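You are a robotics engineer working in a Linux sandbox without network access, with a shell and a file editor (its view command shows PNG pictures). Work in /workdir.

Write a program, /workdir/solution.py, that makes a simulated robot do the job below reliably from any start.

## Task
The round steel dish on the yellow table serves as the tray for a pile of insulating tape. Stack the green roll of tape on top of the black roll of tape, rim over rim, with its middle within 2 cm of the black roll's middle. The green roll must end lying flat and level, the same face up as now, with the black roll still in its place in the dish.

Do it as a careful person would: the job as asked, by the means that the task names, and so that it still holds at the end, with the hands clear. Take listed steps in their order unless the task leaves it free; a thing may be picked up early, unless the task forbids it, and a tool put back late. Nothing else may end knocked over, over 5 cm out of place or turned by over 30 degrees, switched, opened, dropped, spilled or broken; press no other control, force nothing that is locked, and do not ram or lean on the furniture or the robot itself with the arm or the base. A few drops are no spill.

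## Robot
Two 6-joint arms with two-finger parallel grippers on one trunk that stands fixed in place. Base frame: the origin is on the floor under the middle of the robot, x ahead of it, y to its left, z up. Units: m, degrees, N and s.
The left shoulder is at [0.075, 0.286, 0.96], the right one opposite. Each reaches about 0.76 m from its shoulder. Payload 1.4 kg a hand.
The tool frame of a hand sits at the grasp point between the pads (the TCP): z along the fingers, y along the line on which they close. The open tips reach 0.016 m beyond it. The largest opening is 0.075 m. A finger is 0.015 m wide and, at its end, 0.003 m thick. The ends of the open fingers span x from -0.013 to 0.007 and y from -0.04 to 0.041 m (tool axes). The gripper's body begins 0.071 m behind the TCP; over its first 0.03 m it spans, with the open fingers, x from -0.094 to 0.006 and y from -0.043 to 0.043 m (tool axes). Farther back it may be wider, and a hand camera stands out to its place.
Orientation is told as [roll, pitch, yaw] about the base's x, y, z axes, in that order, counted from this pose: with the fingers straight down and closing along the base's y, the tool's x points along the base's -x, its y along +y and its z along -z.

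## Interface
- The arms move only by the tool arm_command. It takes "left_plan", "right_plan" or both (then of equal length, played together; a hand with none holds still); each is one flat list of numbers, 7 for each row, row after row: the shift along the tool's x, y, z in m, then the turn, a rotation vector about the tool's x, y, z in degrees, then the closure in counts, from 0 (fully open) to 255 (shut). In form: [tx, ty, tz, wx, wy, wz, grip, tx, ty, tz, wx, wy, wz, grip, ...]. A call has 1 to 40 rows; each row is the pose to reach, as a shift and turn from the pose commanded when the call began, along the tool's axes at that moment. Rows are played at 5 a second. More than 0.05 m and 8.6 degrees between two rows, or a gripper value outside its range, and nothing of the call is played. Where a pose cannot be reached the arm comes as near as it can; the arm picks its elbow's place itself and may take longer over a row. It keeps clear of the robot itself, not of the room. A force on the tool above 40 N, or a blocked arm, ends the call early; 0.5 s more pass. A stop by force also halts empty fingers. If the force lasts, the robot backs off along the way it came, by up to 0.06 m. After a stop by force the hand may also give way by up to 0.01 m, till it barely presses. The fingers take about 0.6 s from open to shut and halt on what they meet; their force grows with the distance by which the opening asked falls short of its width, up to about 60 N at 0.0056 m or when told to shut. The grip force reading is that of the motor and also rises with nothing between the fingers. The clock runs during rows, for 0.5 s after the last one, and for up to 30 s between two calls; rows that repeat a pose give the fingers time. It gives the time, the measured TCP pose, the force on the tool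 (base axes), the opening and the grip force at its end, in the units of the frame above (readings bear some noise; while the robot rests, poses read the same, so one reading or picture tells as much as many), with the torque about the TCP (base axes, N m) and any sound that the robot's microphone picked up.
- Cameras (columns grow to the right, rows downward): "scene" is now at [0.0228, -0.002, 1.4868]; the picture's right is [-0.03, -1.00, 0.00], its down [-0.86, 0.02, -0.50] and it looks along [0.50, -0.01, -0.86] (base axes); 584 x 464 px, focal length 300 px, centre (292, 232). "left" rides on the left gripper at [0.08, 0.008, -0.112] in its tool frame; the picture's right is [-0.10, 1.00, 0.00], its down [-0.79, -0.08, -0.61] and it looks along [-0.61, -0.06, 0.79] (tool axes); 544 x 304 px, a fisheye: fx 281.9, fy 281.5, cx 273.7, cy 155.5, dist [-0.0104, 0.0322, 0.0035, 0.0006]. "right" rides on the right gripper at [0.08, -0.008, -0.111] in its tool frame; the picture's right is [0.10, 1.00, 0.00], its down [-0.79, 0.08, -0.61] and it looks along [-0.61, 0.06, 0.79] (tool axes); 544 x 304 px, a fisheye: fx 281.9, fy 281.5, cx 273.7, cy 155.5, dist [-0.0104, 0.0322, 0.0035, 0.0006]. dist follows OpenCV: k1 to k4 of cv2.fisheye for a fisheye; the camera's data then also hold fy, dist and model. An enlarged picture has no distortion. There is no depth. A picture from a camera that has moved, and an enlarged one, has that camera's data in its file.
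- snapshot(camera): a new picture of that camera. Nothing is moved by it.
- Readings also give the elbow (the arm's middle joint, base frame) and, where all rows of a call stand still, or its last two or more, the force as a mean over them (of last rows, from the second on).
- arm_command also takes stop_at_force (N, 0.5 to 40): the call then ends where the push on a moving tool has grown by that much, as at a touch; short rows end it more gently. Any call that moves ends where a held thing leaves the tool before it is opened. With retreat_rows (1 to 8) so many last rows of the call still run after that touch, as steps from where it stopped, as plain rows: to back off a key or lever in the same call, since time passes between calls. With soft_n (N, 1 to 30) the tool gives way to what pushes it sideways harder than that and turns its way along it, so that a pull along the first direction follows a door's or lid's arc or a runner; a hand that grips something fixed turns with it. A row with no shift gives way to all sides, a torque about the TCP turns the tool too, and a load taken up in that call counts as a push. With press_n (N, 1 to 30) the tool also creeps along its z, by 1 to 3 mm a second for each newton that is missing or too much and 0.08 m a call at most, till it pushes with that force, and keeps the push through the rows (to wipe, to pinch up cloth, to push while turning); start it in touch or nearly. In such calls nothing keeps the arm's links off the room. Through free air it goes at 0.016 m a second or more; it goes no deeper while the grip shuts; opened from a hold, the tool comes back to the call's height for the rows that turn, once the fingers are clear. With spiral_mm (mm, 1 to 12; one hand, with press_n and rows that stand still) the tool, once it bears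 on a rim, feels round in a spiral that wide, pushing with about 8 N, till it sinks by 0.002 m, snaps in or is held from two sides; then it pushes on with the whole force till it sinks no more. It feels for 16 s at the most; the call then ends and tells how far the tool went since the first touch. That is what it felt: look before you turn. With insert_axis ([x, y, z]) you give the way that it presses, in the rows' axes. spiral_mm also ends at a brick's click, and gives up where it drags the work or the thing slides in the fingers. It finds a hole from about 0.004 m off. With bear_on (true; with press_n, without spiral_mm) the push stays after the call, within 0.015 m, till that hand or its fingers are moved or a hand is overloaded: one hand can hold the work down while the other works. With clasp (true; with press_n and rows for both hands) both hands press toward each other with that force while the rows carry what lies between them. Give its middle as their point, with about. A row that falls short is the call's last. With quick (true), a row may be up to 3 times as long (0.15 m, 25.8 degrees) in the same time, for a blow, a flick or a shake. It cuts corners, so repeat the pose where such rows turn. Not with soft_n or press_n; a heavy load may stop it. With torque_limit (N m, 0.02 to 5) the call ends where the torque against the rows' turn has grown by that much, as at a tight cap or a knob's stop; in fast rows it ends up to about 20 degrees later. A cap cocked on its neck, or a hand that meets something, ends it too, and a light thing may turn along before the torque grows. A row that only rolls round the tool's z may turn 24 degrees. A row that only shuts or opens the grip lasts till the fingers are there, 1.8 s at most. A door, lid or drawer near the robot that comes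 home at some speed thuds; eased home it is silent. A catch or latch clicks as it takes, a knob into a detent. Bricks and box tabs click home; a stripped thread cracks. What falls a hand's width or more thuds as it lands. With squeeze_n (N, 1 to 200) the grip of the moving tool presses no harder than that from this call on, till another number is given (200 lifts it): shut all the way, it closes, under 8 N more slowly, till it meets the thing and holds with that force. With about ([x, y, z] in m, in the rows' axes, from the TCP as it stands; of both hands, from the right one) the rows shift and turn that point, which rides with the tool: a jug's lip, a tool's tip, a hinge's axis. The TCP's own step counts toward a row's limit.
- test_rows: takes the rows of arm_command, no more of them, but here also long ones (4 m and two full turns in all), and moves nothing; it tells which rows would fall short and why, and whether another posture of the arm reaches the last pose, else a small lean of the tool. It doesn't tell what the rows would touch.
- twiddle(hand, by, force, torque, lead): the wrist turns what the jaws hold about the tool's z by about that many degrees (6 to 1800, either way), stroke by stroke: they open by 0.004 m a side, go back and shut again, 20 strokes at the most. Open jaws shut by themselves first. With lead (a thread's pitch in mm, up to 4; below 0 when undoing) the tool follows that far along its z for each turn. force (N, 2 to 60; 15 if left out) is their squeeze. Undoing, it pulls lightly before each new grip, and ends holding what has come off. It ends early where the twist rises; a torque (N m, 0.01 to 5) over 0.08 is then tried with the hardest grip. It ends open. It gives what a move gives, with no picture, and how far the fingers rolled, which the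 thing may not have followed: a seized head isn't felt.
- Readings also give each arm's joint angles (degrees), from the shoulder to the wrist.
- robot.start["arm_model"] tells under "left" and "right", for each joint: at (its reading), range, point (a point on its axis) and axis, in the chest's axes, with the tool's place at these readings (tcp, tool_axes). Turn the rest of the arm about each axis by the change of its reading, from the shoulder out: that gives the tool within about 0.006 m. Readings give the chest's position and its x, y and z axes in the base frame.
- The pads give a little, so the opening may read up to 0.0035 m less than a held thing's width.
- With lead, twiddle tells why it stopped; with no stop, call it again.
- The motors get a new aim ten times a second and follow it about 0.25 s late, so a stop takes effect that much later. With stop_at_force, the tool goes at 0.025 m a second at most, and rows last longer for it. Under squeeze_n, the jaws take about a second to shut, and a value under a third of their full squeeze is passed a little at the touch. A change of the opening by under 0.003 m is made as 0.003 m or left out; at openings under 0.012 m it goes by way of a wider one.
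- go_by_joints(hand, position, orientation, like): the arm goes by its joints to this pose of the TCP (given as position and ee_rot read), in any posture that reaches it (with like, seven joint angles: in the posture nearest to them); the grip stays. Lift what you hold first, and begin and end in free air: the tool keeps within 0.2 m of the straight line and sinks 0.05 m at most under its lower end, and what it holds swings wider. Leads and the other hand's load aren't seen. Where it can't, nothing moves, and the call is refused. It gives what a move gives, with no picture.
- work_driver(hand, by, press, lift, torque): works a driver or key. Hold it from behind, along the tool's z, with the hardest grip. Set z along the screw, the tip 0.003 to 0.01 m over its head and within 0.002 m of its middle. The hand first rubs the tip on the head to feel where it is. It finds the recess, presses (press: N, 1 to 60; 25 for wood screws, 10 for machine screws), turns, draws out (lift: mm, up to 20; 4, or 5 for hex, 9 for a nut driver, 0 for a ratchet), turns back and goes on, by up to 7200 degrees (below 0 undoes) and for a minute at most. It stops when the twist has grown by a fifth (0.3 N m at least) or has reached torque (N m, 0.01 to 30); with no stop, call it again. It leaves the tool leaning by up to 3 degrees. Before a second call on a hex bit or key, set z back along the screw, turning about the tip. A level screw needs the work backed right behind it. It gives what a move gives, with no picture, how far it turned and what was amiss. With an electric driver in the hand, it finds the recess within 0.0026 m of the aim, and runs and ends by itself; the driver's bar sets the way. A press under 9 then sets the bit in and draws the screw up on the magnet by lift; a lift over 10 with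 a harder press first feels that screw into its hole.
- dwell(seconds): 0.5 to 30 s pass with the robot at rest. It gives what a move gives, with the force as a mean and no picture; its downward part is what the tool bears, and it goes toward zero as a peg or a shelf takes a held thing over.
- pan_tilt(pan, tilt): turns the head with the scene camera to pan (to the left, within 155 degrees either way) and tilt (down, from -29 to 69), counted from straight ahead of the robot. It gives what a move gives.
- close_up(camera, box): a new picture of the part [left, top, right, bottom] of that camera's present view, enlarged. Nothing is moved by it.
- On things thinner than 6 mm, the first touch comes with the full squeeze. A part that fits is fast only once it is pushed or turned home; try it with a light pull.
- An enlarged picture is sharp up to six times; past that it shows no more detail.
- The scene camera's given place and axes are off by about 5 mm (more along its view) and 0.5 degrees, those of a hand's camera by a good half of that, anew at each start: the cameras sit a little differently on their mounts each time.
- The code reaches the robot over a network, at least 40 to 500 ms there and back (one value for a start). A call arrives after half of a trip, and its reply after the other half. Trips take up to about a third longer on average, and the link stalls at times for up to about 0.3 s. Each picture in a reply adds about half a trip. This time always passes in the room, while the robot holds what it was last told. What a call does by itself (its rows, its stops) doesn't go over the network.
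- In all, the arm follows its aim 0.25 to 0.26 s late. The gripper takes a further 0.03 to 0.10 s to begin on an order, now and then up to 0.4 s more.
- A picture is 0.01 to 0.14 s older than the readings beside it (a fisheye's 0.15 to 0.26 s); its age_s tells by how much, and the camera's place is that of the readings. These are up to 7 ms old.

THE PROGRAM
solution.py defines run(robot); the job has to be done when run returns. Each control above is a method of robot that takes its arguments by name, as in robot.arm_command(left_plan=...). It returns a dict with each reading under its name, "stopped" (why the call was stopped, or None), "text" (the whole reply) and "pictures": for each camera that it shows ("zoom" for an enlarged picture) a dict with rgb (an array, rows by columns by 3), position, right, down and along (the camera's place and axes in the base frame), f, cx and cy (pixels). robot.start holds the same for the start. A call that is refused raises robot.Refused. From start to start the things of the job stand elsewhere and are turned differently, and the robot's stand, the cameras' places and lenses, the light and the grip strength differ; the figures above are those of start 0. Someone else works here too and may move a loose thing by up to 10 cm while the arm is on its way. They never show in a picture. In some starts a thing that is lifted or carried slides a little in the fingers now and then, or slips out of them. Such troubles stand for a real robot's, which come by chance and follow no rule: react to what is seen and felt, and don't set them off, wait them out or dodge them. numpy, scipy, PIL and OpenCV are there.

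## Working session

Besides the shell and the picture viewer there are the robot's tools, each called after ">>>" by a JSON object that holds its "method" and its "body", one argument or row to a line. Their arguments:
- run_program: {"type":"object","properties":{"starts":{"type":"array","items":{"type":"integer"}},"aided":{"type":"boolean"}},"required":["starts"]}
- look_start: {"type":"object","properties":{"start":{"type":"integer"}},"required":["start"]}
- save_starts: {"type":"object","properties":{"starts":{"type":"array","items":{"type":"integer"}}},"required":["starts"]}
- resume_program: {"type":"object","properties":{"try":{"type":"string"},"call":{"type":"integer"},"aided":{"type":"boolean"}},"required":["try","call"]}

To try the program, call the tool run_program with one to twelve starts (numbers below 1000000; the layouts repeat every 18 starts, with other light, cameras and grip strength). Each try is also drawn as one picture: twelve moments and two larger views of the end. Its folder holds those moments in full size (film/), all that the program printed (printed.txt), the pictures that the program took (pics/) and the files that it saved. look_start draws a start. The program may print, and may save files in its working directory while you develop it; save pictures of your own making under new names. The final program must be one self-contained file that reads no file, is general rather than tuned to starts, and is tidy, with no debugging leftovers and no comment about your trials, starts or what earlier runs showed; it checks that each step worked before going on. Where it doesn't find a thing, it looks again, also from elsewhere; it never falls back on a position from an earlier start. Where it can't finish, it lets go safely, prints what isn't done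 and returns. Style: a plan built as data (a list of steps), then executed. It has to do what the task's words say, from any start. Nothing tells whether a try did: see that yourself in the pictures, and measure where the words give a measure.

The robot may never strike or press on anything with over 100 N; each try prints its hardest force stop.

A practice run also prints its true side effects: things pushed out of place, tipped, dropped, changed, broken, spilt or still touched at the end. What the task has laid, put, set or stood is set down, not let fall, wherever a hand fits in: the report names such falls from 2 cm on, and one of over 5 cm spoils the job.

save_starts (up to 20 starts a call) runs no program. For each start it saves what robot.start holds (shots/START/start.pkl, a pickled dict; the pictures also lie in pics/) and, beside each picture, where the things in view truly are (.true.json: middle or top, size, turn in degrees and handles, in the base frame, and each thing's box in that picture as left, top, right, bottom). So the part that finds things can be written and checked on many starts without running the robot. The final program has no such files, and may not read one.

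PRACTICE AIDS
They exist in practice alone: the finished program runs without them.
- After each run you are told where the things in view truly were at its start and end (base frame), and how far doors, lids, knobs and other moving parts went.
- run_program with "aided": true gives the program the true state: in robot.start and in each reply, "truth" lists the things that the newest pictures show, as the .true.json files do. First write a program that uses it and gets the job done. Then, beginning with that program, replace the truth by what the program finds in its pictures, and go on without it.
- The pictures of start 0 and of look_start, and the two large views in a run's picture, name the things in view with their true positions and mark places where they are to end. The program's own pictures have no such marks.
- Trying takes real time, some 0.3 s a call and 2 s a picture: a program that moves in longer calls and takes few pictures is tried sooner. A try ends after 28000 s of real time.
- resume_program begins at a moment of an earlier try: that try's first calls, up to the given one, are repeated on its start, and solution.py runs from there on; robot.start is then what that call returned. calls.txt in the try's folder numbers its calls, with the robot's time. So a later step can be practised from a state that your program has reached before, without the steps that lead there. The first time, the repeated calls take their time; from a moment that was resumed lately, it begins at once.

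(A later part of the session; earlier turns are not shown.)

>>> {"method": "run_program", "body": {
  "starts": [1,6,9,12,16,22],
  "aided": true
}}

```text
start 1: the program ran to its end; ended at 55 s after 60 calls; force stops 0; side effects: tape was dropped, not set down; picture: runs/016_start1/film.png
truly, at the start (base frame, m): insulating tape middle [0.471, -0.045, 0.769], turned 48.0 degrees; insulating tape middle [0.43, 0.122, 0.783], turned -45.0 degrees; masking tape middle [0.25, 0.224, 0.772], turned -45.0 degrees; steel parts dish middle [0.43, 0.122, 0.781], turned -45.0 degrees; left table drawer middle [0.336, 0.216, 0.658], slid to 0.0 (shut 0.0, open 0.34); socket switch middle [0.299, 0.471, 0.794], turned to -12.0 degrees (shut -12.0, open 12.0); spinner knob middle [0.607, 0.355, 0.777], turned -45.0 degrees; parts tub middle [0.593, 0.395, 0.78], turned 173.0 degrees
truly, at the end (base frame, m): insulating tape middle [0.438, 0.088, 0.798], turned 58.0 degrees; insulating tape middle [0.43, 0.122, 0.783], turned -45.0 degrees; masking tape middle [0.25, 0.224, 0.772], turned -45.0 degrees; socket switch middle [0.299, 0.471, 0.794], turned to -12.0 degrees (shut -12.0, open 12.0); steel parts dish middle [0.43, 0.122, 0.781], turned -45.0 degrees; left table drawer middle [0.336, 0.216, 0.658], slid to 0.0 (shut 0.0, open 0.34); parts tub middle [0.593, 0.395, 0.78], turned 173.0 degrees; spinner knob middle [0.607, 0.355, 0.777], turned -45.0 degrees; off button middle [0.566, 0.561, 0.837], slid to -0.0 (shut 0.0, open 0.007); low speed button middle [0.58, 0.548, 0.839], slid to -0.0 (shut 0.0, open 0.007); medium speed button middle [0.594, 0.535, 0.841], slid to -0.0 (shut 0.0, open 0.007); high speed button middle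 [0.608, 0.521, 0.843], slid to -0.0 (shut 0.0, open 0.007); guard nut middle [0.612, 0.417, 0.77], turned -37.0 degrees
truly, parts that move: left table drawer slides from 0 (shut) to 340 (open) mm: 0 at the start, 0 to 0 on the way, 0 at the end; socket switch turns from -12 (shut) to 12 (open) degrees: -12 at the start, -12 to -12 on the way, -12 at the end; off button slides from 0 (shut) to 7 (open) mm: -0 at the start, -0 to -0 on the way, -0 at the end; low speed button slides from 0 (shut) to 7 (open) mm: -0 at the start, -0 to -0 on the way, -0 at the end; medium speed button slides from 0 (shut) to 7 (open) mm: -0 at the start, -0 to -0 on the way, -0 at the end; high speed button slides from 0 (shut) to 7 (open) mm: -0 at the start, -0 to -0 on the way, -0 at the end; right table drawer slides from 0 (shut) to 340 (open) mm: 0 at the start, 0 to 0 on the way, 0 at the end
could not carry it over the black roll: dropped
could not come near the green roll: the left arm does not reach that far
could not come near the green roll: the left arm does not reach that far
could not come near the green roll: the left arm does not reach that far
could not come near the green roll: the left arm does not reach that far
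could not come near the green roll: the left arm does not reach that far
Not done: the green roll is not stacked on the black one.

start 6: the program ran to its end; ended at 213 s after 145 calls; force stops 0; side effects: tape was dropped, not set down; picture: runs/016_start6/film.png
truly, at the start (base frame, m): insulating tape middle [0.381, 0.033, 0.769], turned 14.0 degrees; insulating tape middle [0.443, 0.179, 0.783], turned -45.0 degrees; masking tape middle [0.263, 0.282, 0.772], turned -45.0 degrees; steel parts dish middle [0.443, 0.179, 0.781], turned -45.0 degrees; left table drawer middle [0.3, 0.322, 0.658], slid to 0.0 (shut 0.0, open 0.34); cover screw middle [0.535, 0.452, 0.767], turned -10.0 degrees; socket switch middle [0.263, 0.577, 0.794], turned to -12.0 degrees (shut -12.0, open 12.0)
truly, at the end (base frame, m): insulating tape middle [0.426, 0.147, 0.798], turned 21.0 degrees; insulating tape middle [0.443, 0.179, 0.783], turned -45.0 degrees; masking tape middle [0.263, 0.282, 0.772], turned -45.0 degrees; socket switch middle [0.263, 0.577, 0.794], turned to -12.0 degrees (shut -12.0, open 12.0); steel parts dish middle [0.443, 0.179, 0.781], turned -45.0 degrees; left table drawer middle [0.3, 0.322, 0.658], slid to 0.0 (shut 0.0, open 0.34); spinner knob middle [0.571, 0.461, 0.777], turned -45.0 degrees; parts tub middle [0.558, 0.501, 0.78], turned 173.0 degrees; guard nut middle [0.577, 0.523, 0.77], turned -37.0 degrees
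truly, parts that move: left table drawer slides from 0 (shut) to 340 (open) mm: 0 at the start, 0 to 0 on the way, 0 at the end; socket switch turns from -12 (shut) to 12 (open) degrees: -12 at the start, -12 to -12 on the way, -12 at the end; right table drawer slides from 0 (shut) to 340 (open) mm: 0 at the start, 0 to 0 on the way, 0 at the end
could not lift it: the right arm stopped: stopped in row 3 (right hand): the held thing left the tool; the commanded pose is now the measured one
could not carry it over the black roll: dropped
could not come near the green roll: the green roll has moved
could not look closely at it: the green roll has moved
could not look closely at it: the green roll has moved
could not look closely at it: the green roll has moved
could not come near the green roll: the green roll has moved
could not come near the green roll: the green roll has moved
could not look closely at it: the green roll has moved
could not look closely at it: the green roll has moved
Not done: the green roll is not stacked on the black one.

start 9: the program ran to its end; ended at 245 s after 330 calls; force stops 0; side effects: tape tipped; picture: runs/016_start9/film.png
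truly, at the start (base frame, m): insulating tape middle [0.61, -0.088, 0.769], turned -26.0 degrees; insulating tape middle [0.441, 0.181, 0.783], turned -45.0 degrees; steel parts dish middle [0.441, 0.181, 0.781], turned -45.0 degrees; masking tape middle [0.261, 0.284, 0.772], turned -45.0 degrees; left table drawer middle [0.336, 0.286, 0.658], slid to 0.0 (shut 0.0, open 0.34); spinner knob middle [0.607, 0.426, 0.777], turned -45.0 degrees; socket switch middle [0.299, 0.542, 0.794], turned to -12.0 degrees (shut -12.0, open 12.0); parts tub middle [0.593, 0.465, 0.78], turned 173.0 degrees; guard nut middle [0.612, 0.488, 0.77], turned -37.0 degrees
truly, at the end (base frame, m): insulating tape middle [0.474, 0.138, 0.805], turned 11.0 degrees; insulating tape middle [0.445, 0.187, 0.783], turned -9.0 degrees; masking tape middle [0.261, 0.284, 0.772], turned -45.0 degrees; socket switch middle [0.299, 0.542, 0.794], turned to -12.0 degrees (shut -12.0, open 12.0); steel parts dish middle [0.441, 0.181, 0.781], turned -45.0 degrees; left table drawer middle [0.336, 0.286, 0.658], slid to 0.0 (shut 0.0, open 0.34); spinner knob middle [0.607, 0.426, 0.777], turned -45.0 degrees; parts tub middle [0.593, 0.465, 0.78], turned 173.0 degrees; guard nut middle [0.612, 0.488, 0.77], turned -37.0 degrees
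truly, parts that move: left table drawer slides from 0 (shut) to 340 (open) mm: 0 at the start, 0 to 0 on the way, 0 at the end; socket switch turns from -12 (shut) to 12 (open) degrees: -12 at the start, -12 to -12 on the way, -12 at the end; right table drawer slides from 0 (shut) to 340 (open) mm: 0 at the start, 0 to 0 on the way, 0 at the end; motor shaft turns from 0 (shut) to 360 (open) degrees: 0 at the start, 0 to 0 on the way, 0 at the end; ring clasp turns from 0 (shut) to 70 (open) degrees: 50 at the start, 50 to 50 on the way, 50 at the end; tilt knob turns from -180 (shut) to 90 (open) degrees: -0 at the start, -0 to -0 on the way, -0 at the end; high speed button slides from 0 (shut) to 7 (open) mm: -0 at the start, -0 to -0 on the way, -0 at the end; medium speed button slides from 0 (shut) to 7 (open) mm: -0 at the start, -0 to -0 on the way, -0 at the end
could not look closely at it: the green roll has moved
could not carry it over the black roll: dropped
could not put the fingers round it: the left arm does not reach that far
could not find the rolls: the head camera does not find both rolls
could not find the rolls: the head camera does not find both rolls
could not find the rolls: the head camera does not find both rolls
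could not find the rolls: the head camera does not find both rolls
could not come near the green roll: the left hand does not see the green roll where it lay
could not find the rolls: the head camera does not find both rolls
Not done: the green roll is not stacked on the black one.

start 12: the program ran to its end; ended at 134 s after 101 calls; force stops 0; side effects: none; picture: runs/016_start12/film.png
truly, at the start (base frame, m): insulating tape middle [0.657, -0.108, 0.769], turned 86.0 degrees; insulating tape middle [0.463, 0.159, 0.783], turned -45.0 degrees; masking tape middle [0.283, 0.262, 0.772], turned -45.0 degrees; steel parts dish middle [0.463, 0.159, 0.781], turned -45.0 degrees; left table drawer middle [0.3, 0.322, 0.658], slid to 0.0 (shut 0.0, open 0.34); right table drawer middle [0.686, -0.064, 0.658], slid to 0.0 (shut 0.0, open 0.34); cover screw middle [0.518, 0.465, 0.767], turned 120.0 degrees
truly, at the end (base frame, m): insulating tape middle [0.463, 0.162, 0.802], turned 115.0 degrees; insulating tape middle [0.463, 0.159, 0.783], turned -45.0 degrees; masking tape middle [0.283, 0.262, 0.772], turned -45.0 degrees; socket switch middle [0.263, 0.577, 0.794], turned to -12.0 degrees (shut -12.0, open 12.0); left table drawer middle [0.3, 0.322, 0.658], slid to 0.0 (shut 0.0, open 0.34); steel parts dish middle [0.463, 0.159, 0.781], turned -45.0 degrees; spinner knob middle [0.572, 0.461, 0.777], turned -45.0 degrees; parts tub middle [0.558, 0.501, 0.78], turned 173.0 degrees; guard nut middle [0.577, 0.523, 0.77], turned -37.0 degrees
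truly, parts that move: left table drawer slides from 0 (shut) to 340 (open) mm: 0 at the start, 0 to 0 on the way, 0 at the end; right table drawer slides from 0 (shut) to 340 (open) mm: 0 at the start, 0 to 0 on the way, 0 at the end; socket switch turns from -12 (shut) to 12 (open) degrees: -12 at the start, -12 to -12 on the way, -12 at the end; ring clasp turns from 0 (shut) to 70 (open) degrees: 50 at the start, 50 to 50 on the way, 50 at the end; motor shaft turns from 0 (shut) to 360 (open) degrees: 0 at the start, 0 to 0 on the way, 0 at the end; tilt knob turns from -180 (shut) to 90 (open) degrees: -0 at the start, -0 to -0 on the way, -0 at the end
could not look closely at it: the right hand does not see the green roll where it lay
could not carry it over the black roll: dropped
The green roll lies on the black one.

start 16: the program ran to its end; ended at 90 s after 67 calls; force stops 0; side effects: none; picture: runs/016_start16/film.png
truly, at the start (base frame, m): insulating tape middle [0.486, -0.165, 0.769], turned 14.0 degrees; insulating tape middle [0.452, 0.1, 0.783], turned -45.0 degrees; steel parts dish middle [0.452, 0.1, 0.781], turned -45.0 degrees; masking tape middle [0.272, 0.202, 0.772], turned -45.0 degrees; left table drawer middle [0.3, 0.251, 0.658], slid to 0.0 (shut 0.0, open 0.34); cover screw middle [0.518, 0.394, 0.767], turned 120.0 degrees; spinner knob middle [0.572, 0.39, 0.777], turned -45.0 degrees; cover screw middle [0.535, 0.411, 0.767], turned -160.0 degrees; parts tub middle [0.558, 0.43, 0.78], turned 173.0 degrees; guard nut middle [0.577, 0.452, 0.77], turned -37.0 degrees; right table drawer middle [0.686, -0.134, 0.658], slid to 0.0 (shut 0.0, open 0.34)
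truly, at the end (base frame, m): insulating tape middle [0.454, 0.101, 0.802], turned 59.0 degrees; insulating tape middle [0.452, 0.1, 0.783], turned -45.0 degrees; masking tape middle [0.272, 0.202, 0.772], turned -45.0 degrees; socket switch middle [0.263, 0.507, 0.794], turned to -12.0 degrees (shut -12.0, open 12.0); left table drawer middle [0.3, 0.251, 0.658], slid to 0.0 (shut 0.0, open 0.34); cover screw middle [0.535, 0.411, 0.767], turned -160.0 degrees; steel parts dish middle [0.452, 0.1, 0.781], turned -45.0 degrees; spinner knob middle [0.572, 0.39, 0.777], turned -45.0 degrees; parts tub middle [0.558, 0.43, 0.78], turned 173.0 degrees; guard nut middle [0.577, 0.452, 0.77], turned -37.0 degrees; off button middle [0.531, 0.596, 0.837], slid to -0.0 (shut 0.0, open 0.007); low speed button middle [0.545, 0.583, 0.839], slid to -0.0 (shut 0.0, open 0.007); medium speed button middle [0.559, 0.57, 0.841], slid to -0.0 (shut 0.0, open 0.007); high speed button middle [0.573, 0.556, 0.843], slid to -0.0 (shut 0.0, open 0.007)
truly, parts that move: left table drawer slides from 0 (shut) to 340 (open) mm: 0 at the start, 0 to 0 on the way, 0 at the end; right table drawer slides from 0 (shut) to 340 (open) mm: 0 at the start, 0 to 0 on the way, 0 at the end; off button slides from 0 (shut) to 7 (open) mm: -0 at the start, -0 to -0 on the way, -0 at the end; low speed button slides from 0 (shut) to 7 (open) mm: -0 at the start, -0 to -0 on the way, -0 at the end; medium speed button slides from 0 (shut) to 7 (open) mm: -0 at the start, -0 to -0 on the way, -0 at the end; high speed button slides from 0 (shut) to 7 (open) mm: -0 at the start, -0 to -0 on the way, -0 at the end; socket switch turns from -12 (shut) to 12 (open) degrees: -12 at the start, -12 to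 -12 on the way, -12 at the end
could not carry it over the black roll: dropped
The green roll lies on the black one.

start 22: the program ran to its end; ended at 182 s after 125 calls; force stops 0; side effects: tape tipped; tape was dropped, not set down; picture: runs/016_start22/film.png
truly, at the start (base frame, m): insulating tape middle [0.6, 0.104, 0.769], turned 90.0 degrees; insulating tape middle [0.497, 0.196, 0.783], turned -45.0 degrees; masking tape middle [0.317, 0.299, 0.772], turned -45.0 degrees; steel parts dish middle [0.497, 0.196, 0.781], turned -45.0 degrees; left table drawer middle [0.336, 0.357, 0.658], slid to 0.0 (shut 0.0, open 0.34); socket switch middle [0.298, 0.613, 0.794], turned to -12.0 degrees (shut -12.0, open 12.0); spinner knob middle [0.607, 0.496, 0.777], turned -45.0 degrees; parts tub middle [0.593, 0.536, 0.78], turned 173.0 degrees
truly, at the end (base frame, m): insulating tape middle [0.559, 0.115, 0.791], turned 37.0 degrees; insulating tape middle [0.497, 0.196, 0.783], turned -45.0 degrees; masking tape middle [0.317, 0.299, 0.772], turned -45.0 degrees; socket switch middle [0.298, 0.613, 0.794], turned to -12.0 degrees (shut -12.0, open 12.0); left table drawer middle [0.336, 0.357, 0.658], slid to 0.0 (shut 0.0, open 0.34); steel parts dish middle [0.497, 0.196, 0.781], turned -45.0 degrees; spinner knob middle [0.607, 0.496, 0.777], turned -45.0 degrees
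truly, parts that move: left table drawer slides from 0 (shut) to 340 (open) mm: 0 at the start, 0 to 0 on the way, 0 at the end; socket switch turns from -12 (shut) to 12 (open) degrees: -12 at the start, -12 to -12 on the way, -12 at the end; right table drawer slides from 0 (shut) to 340 (open) mm: 0 at the start, 0 to 0 on the way, 0 at the end; motor shaft turns from 0 (shut) to 360 (open) degrees: 0 at the start, 0 to 0 on the way, 0 at the end; ring clasp turns from 0 (shut) to 70 (open) degrees: 50 at the start, 50 to 50 on the way, 50 at the end; tilt knob turns from -180 (shut) to 90 (open) degrees: -0 at the start, -0 to -0 on the way, -0 at the end
could not carry it over the black roll: dropped
could not come near the green roll: the green roll has moved
could not come near the green roll: the green roll has moved
could not come near the green roll: the green roll has moved
could not look closely at it: the right arm does not reach that far
could not come near the green roll: the right hand does not see the green roll where it lay
could not come near the green roll: the right hand does not see the green roll where it lay
could not come near the green roll: the right hand does not see the green roll where it lay
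could not come near the green roll: the green roll has moved
could not come near the green roll: the right hand does not see the green roll where it lay
could not come near the green roll: the green roll has moved
Not done: the green roll is not stacked on the black one.
```

```bash
cd /workdir && for s in 1 6 9 22 12 16; do echo "=== $s"; sed -n '/DROP/,$p' runs/016_start$s/log.txt | grep -v "STEP\|calib" | cut -c1-200 | grep -v " move . to \[ *260" | head -28; done
```

```text
=== 1
DROP at 0.04400620212612277
SETBACK could not carry it over the black roll: dropped
  #26 grip 255 0.0 39.6 [0.438, 0.088, 0.798] tilt 32 | [0.43, 0.122, 0.783] tilt 0
  #27 31.6 move r to [435.2  80.8 940.7] err [ -0.6  -1.8 -11.1] [-0.7  0.7 -0.1] F [0.5, 1.2, -2.5] w 0.0 elb 72.2
  #28 grip 0 0.0749 0.0 [0.438, 0.088, 0.798] tilt 32 | [0.43, 0.122, 0.783] tilt 0
  #29 36.0 move r to [416.3  59.3 997. ] err [ -0.1  -0.  -10.6] [-0.7  0.6  0.1] F [0.3, 0.0, -2.7] w 0.0749 elb 69.3
  #35 survey green [432.9  76.6 808.8] [  7.2 -28.9  48.6] black [426.9 116.7 789. ] [0.438, 0.088, 0.798] tilt 32 | [0.43, 0.122, 0.783] tilt 0
PLAN 9 left [-80.9  34.    0. ] swerve -50
   SETBACK move the left arm does not reach that far [0.438, 0.088, 0.798] tilt 32 | [0.43, 0.122, 0.783] tilt 0
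SETBACK could not come near the green roll: the left arm does not reach that far
  #40 survey green [433.   76.6 808.8] [  7.2 -28.8  48.6] black [426.9 116.7 789.1] [0.438, 0.088, 0.798] tilt 32 | [0.43, 0.122, 0.783] tilt 0
PLAN 9 left [-80.9  34.    0. ] swerve -50
   SETBACK move the left arm does not reach that far [0.438, 0.088, 0.798] tilt 32 | [0.43, 0.122, 0.783] tilt 0
SETBACK could not come near the green roll: the left arm does not reach that far
  #45 survey green [432.9  76.6 808.9] [  7.2 -28.9  48.6] black [427.1 116.8 788.6] [0.438, 0.088, 0.798] tilt 32 | [0.43, 0.122, 0.783] tilt 0
PLAN 9 left [-80.9  34.    0. ] swerve -50
   SETBACK move the left arm does not reach that far [0.438, 0.088, 0.798] tilt 32 | [0.43, 0.122, 0.783] tilt 0
SETBACK could not come near the green roll: the left arm does not reach that far
  #50 survey green [433.   76.6 808.7] [  7.2 -28.9  48.6] black [427.1 116.8 788.6] [0.438, 0.088, 0.798] tilt 32 | [0.43, 0.122, 0.783] tilt 0
PLAN 9 left [-80.9  34.    0. ] swerve -50
   SETBACK move the left arm does not reach that far [0.438, 0.088, 0.798] tilt 32 | [0.43, 0.122, 0.783] tilt 0
SETBACK could not come near the green roll: the left arm does not reach that far
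  #55 survey green [432.9  76.6 808.9] [  7.2 -28.9  48.6] black [426.3 116.5 790. ] [0.438, 0.088, 0.798] tilt 32 | [0.43, 0.122, 0.783] tilt 0
PLAN 9 left [-80.9  34.    0. ] swerve -50
   SETBACK move the left arm does not reach that far [0.438, 0.088, 0.798] tilt 32 | [0.43, 0.122, 0.783] tilt 0
SETBACK could not come near the green roll: the left arm does not reach that far
  #60 survey green [433.   76.6 808.7] [  7.2 -28.9  48.6] black [426.5 116.5 789.8] [0.438, 0.088, 0.798] tilt 32 | [0.43, 0.122, 0.783] tilt 0
=== 6
DROP at 0.038151723463045975
SETBACK could not carry it over the black roll: dropped
  #50 grip 255 0.0 39.5 [0.426, 0.147, 0.798] tilt 30 | [0.443, 0.179, 0.783] tilt 0
  #51 65.2 move r to [424.8 138.6 933.8] err [  0.7  -0.1 -11.5] [-0.9  0.8  0.1] F [-1.0, -1.0, -2.4] w 0.0 elb 44.6
  #52 grip 0 0.0748 0.1 [0.426, 0.147, 0.798] tilt 30 | [0.443, 0.179, 0.783] tilt 0
  #53 69.7 move r to [408.1 117.5 990.1] err [  1.3   0.1 -11.1] [-0.6  0.5 -0. ] F [1.0, 0.3, -2.1] w 0.0748 elb 42.2
  #59 survey green [414.5 133.4 804. ] [-12.9 -25.1  49.5] black [448.5 176.9 765.5] [0.426, 0.147, 0.798] tilt 30 | [0.443, 0.179, 0.783] tilt 0
PLAN 9 right [62.7 36.   0. ] swerve 12
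  #60 81.6 move r to [362.2  25.2 861.9] err [-0.1 -2.5  0.5] [-0.3  0.3 -1. ] F [-1.4, -3.0, 2.0] w 0.0748 elb 138.9
  #61 locate green [434.7 168.1 810.6] skew [ 0.9 -0.9 -0.6] share 0.62 [0.426, 0.147, 0.798] tilt 30 | [0.443, 0.179, 0.783] tilt 0
SETBACK could not come near the green roll: the green roll has moved
  #62 83.8 move r to [343.4 -10.2 929.1] err [-1.1  0.7 -1. ] [-0.1  0.  -0.2] F [1.5, 2.6, -1.7] w 0.0748 elb 141.2
  #68 survey green [414.5 133.4 804. ] [-12.9 -25.1  49.5] black [448.4 176.9 765.7] [0.426, 0.147, 0.798] tilt 30 | [0.443, 0.179, 0.783] tilt 0
PLAN 9 right [62.7 36.   0. ] swerve 12
  #69 96.0 move r to [362.2  25.2 862. ] err [-0.8 -2.3 -0.7] [-0.4  0.5 -0.6] F [-1.5, -1.7, 1.4] w 0.0748 elb 139.0
  #70 locate green [425.  145.1 804.4] skew [ 0.9 -0.9 -0.6] share 0.62 [0.426, 0.147, 0.798] tilt 30 | [0.443, 0.179, 0.783] tilt 0
  #71 98.0 move r to [380.2  58.7 844.1] err [-1.8 -3.4  1. ] [-0.3  0.1  0.2] F [-1.3, -3.1, 2.9] w 0.0748 elb 131.5
  #72 locate green [436.6 162.9 814.8] skew [ 0.9 -0.9 -0.6] share 0.62 [0.426, 0.147, 0.798] tilt 30 | [0.443, 0.179, 0.783] tilt 0
SETBACK could not look closely at it: the green roll has moved
  #73 100.4 move r to [360.2  22.2 911.5] err [ 1.1  1.9 -1.9] [ 0.1  0.1 -0.3] F [2.1, 2.4, -2.1] w 0.0748 elb 135.9
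  #79 survey green [414.5 133.4 804.1] [-12.9 -25.1  49.5] black [448.9 177.1 764.9] [0.426, 0.147, 0.798] tilt 30 | [0.443, 0.179, 0.783] tilt 0
PLAN 9 right [62.7 36.   0. ] swerve 12
  #80 112.7 move r to [362.2  25.2 862. ] err [-1.4 -4.5  0.3] [-0.5  0.4 -0.8] F [-1.3, -2.5, 1.8] w 0.0748 elb 139.3
  #81 locate green [425.  144.9 804.7] skew [ 0.9 -0.9 -0.6] share 0.62 [0.426, 0.147, 0.798] tilt 30 | [0.443, 0.179, 0.783] tilt 0
  #82 114.8 move r to [380.3  58.4 844.2] err [-1.  -3.   0.7] [-0.2  0.3  0.1] F [-1.3, -2.6, 1.5] w 0.0748 elb 131.3
  #83 locate green [437.3 163.6 814.8] skew [ 0.9 -0.9 -0.6] share 0.59 [0.426, 0.147, 0.798] tilt 30 | [0.443, 0.179, 0.783] tilt 0
SETBACK could not look closely at it: the green roll has moved
  #84 117.1 move r to [361.4  22.  911.4] err [-0.2  3.7  0. ] [-0.  -0.1 -0.4] F [1.7, 2.9, -1.4] w 0.0748 elb 135.6
=== 9
DROP at 0.058407214015997216
SETBACK could not carry it over the black roll: dropped
  #62 grip 255 0.0 44.6 [0.472, 0.139, 0.803] tilt 48 | [0.438, 0.186, 0.783] tilt 0
  #63 91.7 move r to [471.6 128.3 934.4] err [ 1.  -0.6  5.4] [ 0.3 -0.4 -0.2] F [-5.0, -5.0, -2.4] w 0.0 elb 28.8
  #64 grip 0 0.075 0.1 [0.472, 0.139, 0.803] tilt 48 | [0.438, 0.186, 0.783] tilt 0
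  #65 96.2 move r to [ 453.8  105.2 1000.7] err [ 0.1  0.5 -2.4] [-0.2  0.3 -0. ] F [3.2, 3.3, 0.7] w 0.075 elb 24.7
  #71 survey green [470.8 148.4 814.8] [-25.4  34.1  38. ] black [440.8 189.1 799.5] [0.472, 0.139, 0.803] tilt 48 | [0.438, 0.186, 0.783] tilt 0
PLAN 9 left [29.7 34.   0. ] swerve 50
  #72 107.2 move l to [344.  175.  879.1] err [ 1.7 -1.   2.7] [ 0.3 -0.2 -0.4] F [-2.2, 1.6, 1.8] w 0.075 elb 169.2
  #73 locate green [471.  148.8 789.8] skew [0. 0. 0.] share 0.89 [0.472, 0.139, 0.803] tilt 48 | [0.438, 0.186, 0.783] tilt 0
  #74 109.1 move l to [383.5 167.5 844.7] err [-1.7 -0.2 -0.6] [-0.2  0.3 -0. ] F [-2.8, -0.8, 3.5] w 0.075 elb 162.7
  #75 locate green [472.6 149.6 791.7] skew [0. 0. 0.] share 0.87 [0.472, 0.139, 0.803] tilt 48 | [0.438, 0.186, 0.783] tilt 0
  #76 110.8 move l to [409.6 162.4 830.4] err [-1.3  1.  -1.9] [-0.   0.7  0. ] F [-1.4, 0.1, 2.4] w 0.075 elb 157.1
  #77 locate green [473.1 148.6 793.6] skew [0. 0. 0.] share 0.86 [0.472, 0.139, 0.803] tilt 48 | [0.438, 0.186, 0.783] tilt 0
  #78 112.7 move l to [437.2 154.9 814.7] err [ 2.1 -1.7  6.9] [-0.3 -0.6  0. ] F [-1.5, 0.4, 3.5] w 0.075 elb 150.4
  #79 locate green [474.  147.  795.2] skew [0. 0. 0.] share 0.92 [0.473, 0.139, 0.803] tilt 51 | [0.444, 0.189, 0.783] tilt 0
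  #80 114.3 move l to [440.8 153.1 812.9] err [ 7.3 -3.7  8.2] [-0.4 -2.7 -0.1] F [0.2, -0.6, 4.7] w 0.075 elb 150.7
  #81 locate green [475.5 146.5 795.3] skew [0. 0. 0.] share 0.86 [0.474, 0.138, 0.805] tilt 61 | [0.449, 0.186, 0.783] tilt 0
   SETBACK move the left arm does not reach that far [0.474, 0.138, 0.805] tilt 61 | [0.449, 0.186, 0.783] tilt 0
SETBACK could not put the fingers round it: the left arm does not reach that far
  #82 116.4 move l to [413.4 159.  889.9] err [ 1.6 -0.  -0.3] [-0.  -0.  -0.2] F [2.8, -0.5, -2.2] w 0.075 elb 156.3
  #83 120.3 move l to [259.9 330.3 999.1] err [ 0.9 -2.6 -1.7] [-0.5 -0.1 -0.1] F [-0.9, -1.7, -1.9] w 0.075 elb 115.8
   SETBACK survey the head camera does not find both rolls [0.474, 0.138, 0.805] tilt 61 | [0.445, 0.187, 0.783] tilt 0
SETBACK could not find the rolls: the head camera does not find both rolls
   SETBACK survey the head camera does not find both rolls [0.474, 0.138, 0.805] tilt 61 | [0.445, 0.187, 0.783] tilt 0
SETBACK could not find the rolls: the head camera does not find both rolls
   SETBACK survey the head camera does not find both rolls [0.474, 0.138, 0.805] tilt 61 | [0.445, 0.187, 0.783] tilt 0
SETBACK could not find the rolls: the head camera does not find both rolls
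=== 22
DROP at 0.0715260974875062
SETBACK could not carry it over the black roll: dropped
  #26 grip 255 0.0 34.7 [0.559, 0.115, 0.791] tilt 90 | [0.497, 0.196, 0.783] tilt 0
  #27 33.4 move l to [539.6 145.7 927.5] err [-0.1  0.1 -4.4] [ 0.1  0.7 -0. ] F [-0.5, 0.3, -1.6] w 0.0 elb 60.9
  #28 grip 0 0.075 0.1 [0.559, 0.115, 0.791] tilt 90 | [0.497, 0.196, 0.783] tilt 0
  #29 37.8 move l to [519.7 150.9 989. ] err [ -0.3  -0.  -10.6] [ 0.4  1.  -0.1] F [0.7, 0.3, -1.8] w 0.075 elb 53.0
  #30 40.9 move l to [259.8 330.1 999. ] err [3.1 0.5 0.3] [ 0.1 -0.5 -0.1] F [2.0, 0.6, 0.5] w 0.075 elb 115.0
  #35 survey green [578.  102.1 770.2] [ 19.  -49.1  21.9] black [493.1 189.7 792. ] [0.559, 0.115, 0.791] tilt 90 | [0.497, 0.196, 0.783] tilt 0
PLAN 9 right [13.8 44.   0. ] swerve -24
  #36 48.7 move r to [518.  -13.  824.4] err [-0.  -3.9  0.8] [-0.3 -0.1 -0.6] F [-4.0, -2.1, 2.9] w 0.075 elb 104.5
  #37 locate green [557.6 110.2 803.6] skew [0. 0. 0.] share 0.97 [0.559, 0.115, 0.791] tilt 90 | [0.497, 0.196, 0.783] tilt 0
SETBACK could not come near the green roll: the green roll has moved
  #38 50.5 move r to [500.8 -50.7 888.9] err [ 2.5  0.  -4.7] [-0.3  0.3 -0.2] F [3.8, 1.5, -2.4] w 0.075 elb 111.0
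  #44 survey green [577.3 102.  771. ] [ 19.1 -49.   22. ] black [493.1 189.7 792. ] [0.559, 0.115, 0.791] tilt 90 | [0.497, 0.196, 0.783] tilt 0
PLAN 9 right [13.8 44.   0. ] swerve -24
  #45 62.3 move r to [517.5 -13.1 825.5] err [-0.7 -4.   1.8] [-0.4  0.1 -0.4] F [-4.0, -1.2, 1.3] w 0.075 elb 104.5
  #46 locate green [558.2 110.5 803.6] skew [0. 0. 0.] share 0.96 [0.559, 0.115, 0.791] tilt 90 | [0.497, 0.196, 0.783] tilt 0
SETBACK could not come near the green roll: the green roll has moved
  #47 64.2 move r to [499.9 -50.5 891.1] err [ 1.4  2.8 -5.6] [-0.3  0.3 -0.1] F [3.4, 1.0, -2.1] w 0.075 elb 110.7
  #53 survey green [576.6 101.9 772. ] [ 19.1 -49.   22. ] black [493.1 189.7 792.1] [0.559, 0.115, 0.791] tilt 90 | [0.497, 0.196, 0.783] tilt 0
PLAN 9 right [13.9 44.   0. ] swerve -24
  #54 76.1 move r to [517.  -13.2 826.7] err [ 0.4 -2.7  1.3] [-0.5 -0.  -0.4] F [-6.9, -2.1, 4.4] w 0.075 elb 104.2
  #55 locate green [558.3 110.7 802.7] skew [0. 0. 0.] share 0.95 [0.559, 0.115, 0.791] tilt 90 | [0.497, 0.196, 0.783] tilt 0
SETBACK could not come near the green roll: the green roll has moved
  #56 77.9 move r to [500.5 -49.3 891.7] err [ 2.   2.1 -4.5] [-0.2  0.2 -0.1] F [3.6, 0.9, -2.2] w 0.075 elb 110.4
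  #62 survey green [575.6 101.6 773.1] [ 18.8 -49.2  21.7] black [493.2 189.7 791.9] [0.559, 0.115, 0.791] tilt 90 | [0.497, 0.196, 0.783] tilt 0
PLAN 9 right [ 1.9 44.   0. ] swerve -36
  #63 89.6 move r to [516.9  -4.4 845.8] err [-1.2 -3.7  1.7] [-0.4 -0.  -0.6] F [-3.4, -1.5, 1.8] w 0.075 elb 101.7
=== 12
DROP at 0.05586800604925002
SETBACK could not carry it over the black roll: dropped
  #60 grip 255 0.0 35.5 [0.49, 0.121, 0.808] tilt 11 | [0.463, 0.159, 0.783] tilt 0
  #61 85.3 move r to [489.9 104.7 937. ] err [ 1.1 -0.2  6.6] [ 0.6 -0.8 -0. ] F [-3.1, -2.3, -0.4] w 0.0 elb 25.7
  #62 grip 0 0.0749 0.1 [0.49, 0.121, 0.808] tilt 11 | [0.463, 0.159, 0.783] tilt 0
  #63 90.6 move r to [ 471.4   82.9 1004.8] err [-0.8 -0.5 -7.7] [-0.5  0.6 -0.1] F [-0.8, -0.5, -1.1] w 0.0749 elb 22.6
  #64 94.4 move r to [ 259.9 -330.1  999.1] err [ 2.7 -0.6  1.4] [-0.3 -0.3 -0.1] F [1.9, 0.0, 1.6] w 0.0749 elb 114.5
  #69 survey green [479.3 118.6 812.4] [-5.7  8.6 56.1] black [451.8 155.2 790.5] [0.49, 0.121, 0.808] tilt 11 | [0.463, 0.159, 0.783] tilt 0
PLAN 9 right [45. 34.  0.] swerve 0
  #70 100.7 move r to [419.   84.7 935.4] err [1.3 0.5 2.1] [ 0.8 -0.2 -0.3] F [1.5, 2.0, 1.0] w 0.0749 elb 64.4
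  #71 locate green [489.3 122.6 818.1] skew [-0.1 -0.7  0.2] share 0.94 [0.49, 0.121, 0.808] tilt 11 | [0.463, 0.159, 0.783] tilt 0
  #72 102.2 move r to [437.   91.6 903.7] err [-1.5 -0.4  3. ] [-0.2 -0.1 -0.3] F [-2.5, -0.9, 0.2] w 0.0749 elb 64.1
  #73 locate green [491.4 120.7 818.3] skew [-0.1 -0.7  0.2] share 0.94 [0.49, 0.121, 0.808] tilt 11 | [0.463, 0.159, 0.783] tilt 0
  #74 104.2 move r to [453.7  98.1 879.1] err [-1.8 -1.4  2.2] [-0.4 -0.1 -0.4] F [-4.1, -5.1, 0.3] w 0.0749 elb 60.7
  #75 locate green [491.5 120.9 818.2] skew [-0.1 -0.7  0.2] share 0.94 [0.49, 0.121, 0.808] tilt 11 | [0.463, 0.159, 0.783] tilt 0
  #76 106.0 move r to [469.7 107.5 851.7] err [0.1 1.7 1.6] [-0.2 -0.3 -0.4] F [-6.7, -5.8, -0.2] w 0.0749 elb 53.7
  #77 locate green [491.4 121.  818.8] skew [-0.1 -0.7  0.2] share 0.96 [0.49, 0.121, 0.808] tilt 11 | [0.463, 0.159, 0.783] tilt 0
  #78 108.4 move r to [487.5 117.8 821.5] err [2.2 2.3 3.1] [ 0.2 -0.6 -0.4] F [-5.3, -5.4, 0.5] w 0.0749 elb 44.5
  #79 locate green [491.3 120.6 819.1] skew [-0.1 -0.7  0.2] share 0.99 [0.49, 0.121, 0.808] tilt 11 | [0.463, 0.159, 0.783] tilt 0
  #80 grip 255 0.0606 51.6 [0.49, 0.121, 0.808] tilt 11 | [0.463, 0.159, 0.783] tilt 0
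  #81 111.8 move r to [481.5 112.  853.3] err [ -0.4  -0.8 -11.7] [-0.7  0.7  0.1] F [3.5, 3.6, -1.5] w 0.0606 elb 47.8
  #82 held [0.7 0.1 5.2] lean/roll [34.5 -0. ] base [483.1 111.  836.2] share 0.96 [0.482, 0.111, 0.824] tilt 11 | [0.463, 0.159, 0.783] tilt 0
  #83 113.3 move r to [478.2 107.2 852.5] err [-1.7 -0.3 -1.8] [-1.   0.9  0.1] F [-6.7, -7.4, -2.1] w 0.0606 elb 46.1
  #84 held [0.7 0.1 5.1] lean/roll [34.5 -0. ] base [478.7 107.3 846.3] share 0.93 [0.477, 0.107, 0.834] tilt 11 | [0.463, 0.159, 0.783] tilt 0
  #85 115.1 move r to [449.4 140.2 865.1] err [ 2.5 -2.1  1.7] [-1.5  0.9 -0.2] F [0.4, -2.4, -1.4] w 0.0606 elb 45.9
  #86 held [0.7 0.1 5.2] lean/roll [34.5 -0. ] base [453.3 138.8 861.6] share 0.94 [0.453, 0.138, 0.849] tilt 2 | [0.463, 0.159, 0.783] tilt 0
  #86 locate black [463.1 160.3 796.2] skew [-0.1 -0.7  0.2] share 0.71 [0.453, 0.138, 0.849] tilt 2 | [0.463, 0.159, 0.783] tilt 0
  #87 117.0 move r to [458.4 154.6 849.8] err [ 1.6  3.5 15.2] [-0.1 -0.1 -0.1] F [-8.4, -11.7, -2.0] w 0.0606 elb 34.5
=== 16
DROP at 0.04997255468970686
SETBACK could not carry it over the black roll: dropped
  #26 grip 255 0.0 2.6 [0.459, 0.053, 0.808] tilt 11 | [0.452, 0.1, 0.783] tilt 0
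  #27 37.5 move r to [453.2  53.1 946.1] err [-0.9 -0.7 -9.3] [-0.8  0.8 -0.1] F [2.8, 2.4, -0.6] w 0.0 elb 76.4
  #28 grip 0 0.0749 0.1 [0.459, 0.053, 0.808] tilt 11 | [0.452, 0.1, 0.783] tilt 0
  #29 42.1 move r to [433.2  32.4 999.4] err [-0.8  0.4 -9.3] [-0.6  0.8 -0.2] F [0.0, -0.4, -0.7] w 0.0749 elb 73.7
  #35 survey green [448.1  55.8 806.8] [-0.9 10.1 56.1] black [442.3 101.3 780.7] [0.459, 0.053, 0.808] tilt 11 | [0.452, 0.1, 0.783] tilt 0
PLAN 9 right [30.5 34.   0. ] swerve -12
  #36 52.7 move r to [385.6  42.7 950.7] err [-0.8 -2.2  0.4] [ 0.5  0.1 -0.4] F [-2.8, -5.7, -0.6] w 0.0749 elb 81.5
  #37 locate green [452.8  71.6 826.6] skew [-0.6  3.8  0.4] share 0.9 [0.459, 0.053, 0.808] tilt 11 | [0.452, 0.1, 0.783] tilt 0
  #38 54.6 move r to [398.9  54.6 915.1] err [-0.2  1.4  7.2] [ 0.5 -0.7 -0.2] F [-0.4, 0.4, 1.1] w 0.0749 elb 81.9
  #39 locate green [454.5  69.6 827. ] skew [-0.6  3.8  0.4] share 0.92 [0.459, 0.053, 0.808] tilt 11 | [0.452, 0.1, 0.783] tilt 0
  #40 56.5 move r to [415.6  57.2 889.9] err [-1.8 -0.9  2.3] [-0.1 -0.  -0.1] F [-3.8, -4.7, -0.1] w 0.0749 elb 81.7
  #41 locate green [455.4  68.5 827.5] skew [-0.6  3.8  0.4] share 0.9 [0.459, 0.053, 0.808] tilt 11 | [0.452, 0.1, 0.783] tilt 0
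  #42 58.6 move r to [432.7  61.  862.1] err [-0.4 -1.4  1.2] [-0.  -0.1 -0.2] F [-3.8, -3.5, 0.4] w 0.0749 elb 80.1
  #43 locate green [456.   67.7 827.9] skew [-0.6  3.8  0.4] share 1.0 [0.459, 0.053, 0.808] tilt 11 | [0.452, 0.1, 0.783] tilt 0
  #44 61.2 move r to [451.6  65.6 830.8] err [ 0.2  1.  -0.4] [ 0.   0.1 -0.2] F [-4.6, -4.3, 0.0] w 0.0749 elb 76.3
  #45 locate green [456.5  66.7 828.1] skew [-0.6  3.8  0.4] share 0.94 [0.459, 0.053, 0.808] tilt 11 | [0.452, 0.1, 0.783] tilt 0
  #46 grip 255 0.0592 45.1 [0.458, 0.056, 0.808] tilt 10 | [0.452, 0.1, 0.783] tilt 0
  #47 65.4 move r to [443.6  62.3 855.2] err [ 1.1  0.4 -6.1] [-0.5  0.5  0.2] F [3.6, 4.4, -0.5] w 0.0592 elb 76.7
  #48 held [-0.6 -0.   4.7] lean/roll [33.8 -0.5] base [447.2  64.3 845.4] share 0.93 [0.451, 0.048, 0.824] tilt 10 | [0.452, 0.1, 0.783] tilt 0
  #49 67.2 move r to [441.   61.3 855.4] err [-3.  -4.1 -4.4] [-1.1  1.1  0. ] F [1.1, 0.2, -1.0] w 0.0592 elb 77.4
  #50 held [-0.6 -0.   4.7] lean/roll [33.8 -0.5] base [440.5  58.8 847.2] share 0.93 [0.444, 0.042, 0.827] tilt 11 | [0.452, 0.1, 0.783] tilt 0
  #51 69.5 move r to [432.7  98.5 868.4] err [-2.6 -0.9 -1.6] [-1.7  1.2 -0.2] F [-0.6, 0.3, -1.6] w 0.0592 elb 77.7
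  #52 held [-0.7 -0.   4.7] lean/roll [33.8 -0.5] base [432.1  99.9 863.2] share 0.9 [0.433, 0.087, 0.841] tilt 2 | [0.452, 0.1, 0.783] tilt 0
  #52 locate black [450.  113.5 806. ] skew [-0.6  3.8  0.4] share 0.58 [0.433, 0.087, 0.841] tilt 2 | [0.452, 0.1, 0.783] tilt 0
  #53 71.5 move r to [444.3 107.7 858.6] err [ 2.   3.5 13.2] [ 0.1 -0.2 -0.2] F [-4.6, -5.4, -1.3] w 0.0592 elb 72.2
  #54 held [-0.7 -0.1  4.8] lean/roll [33.8 -0.4] base [448.3 113.8 868.4] share 0.95 [0.45, 0.101, 0.846] tilt 0 | [0.452, 0.1, 0.783] tilt 0
```

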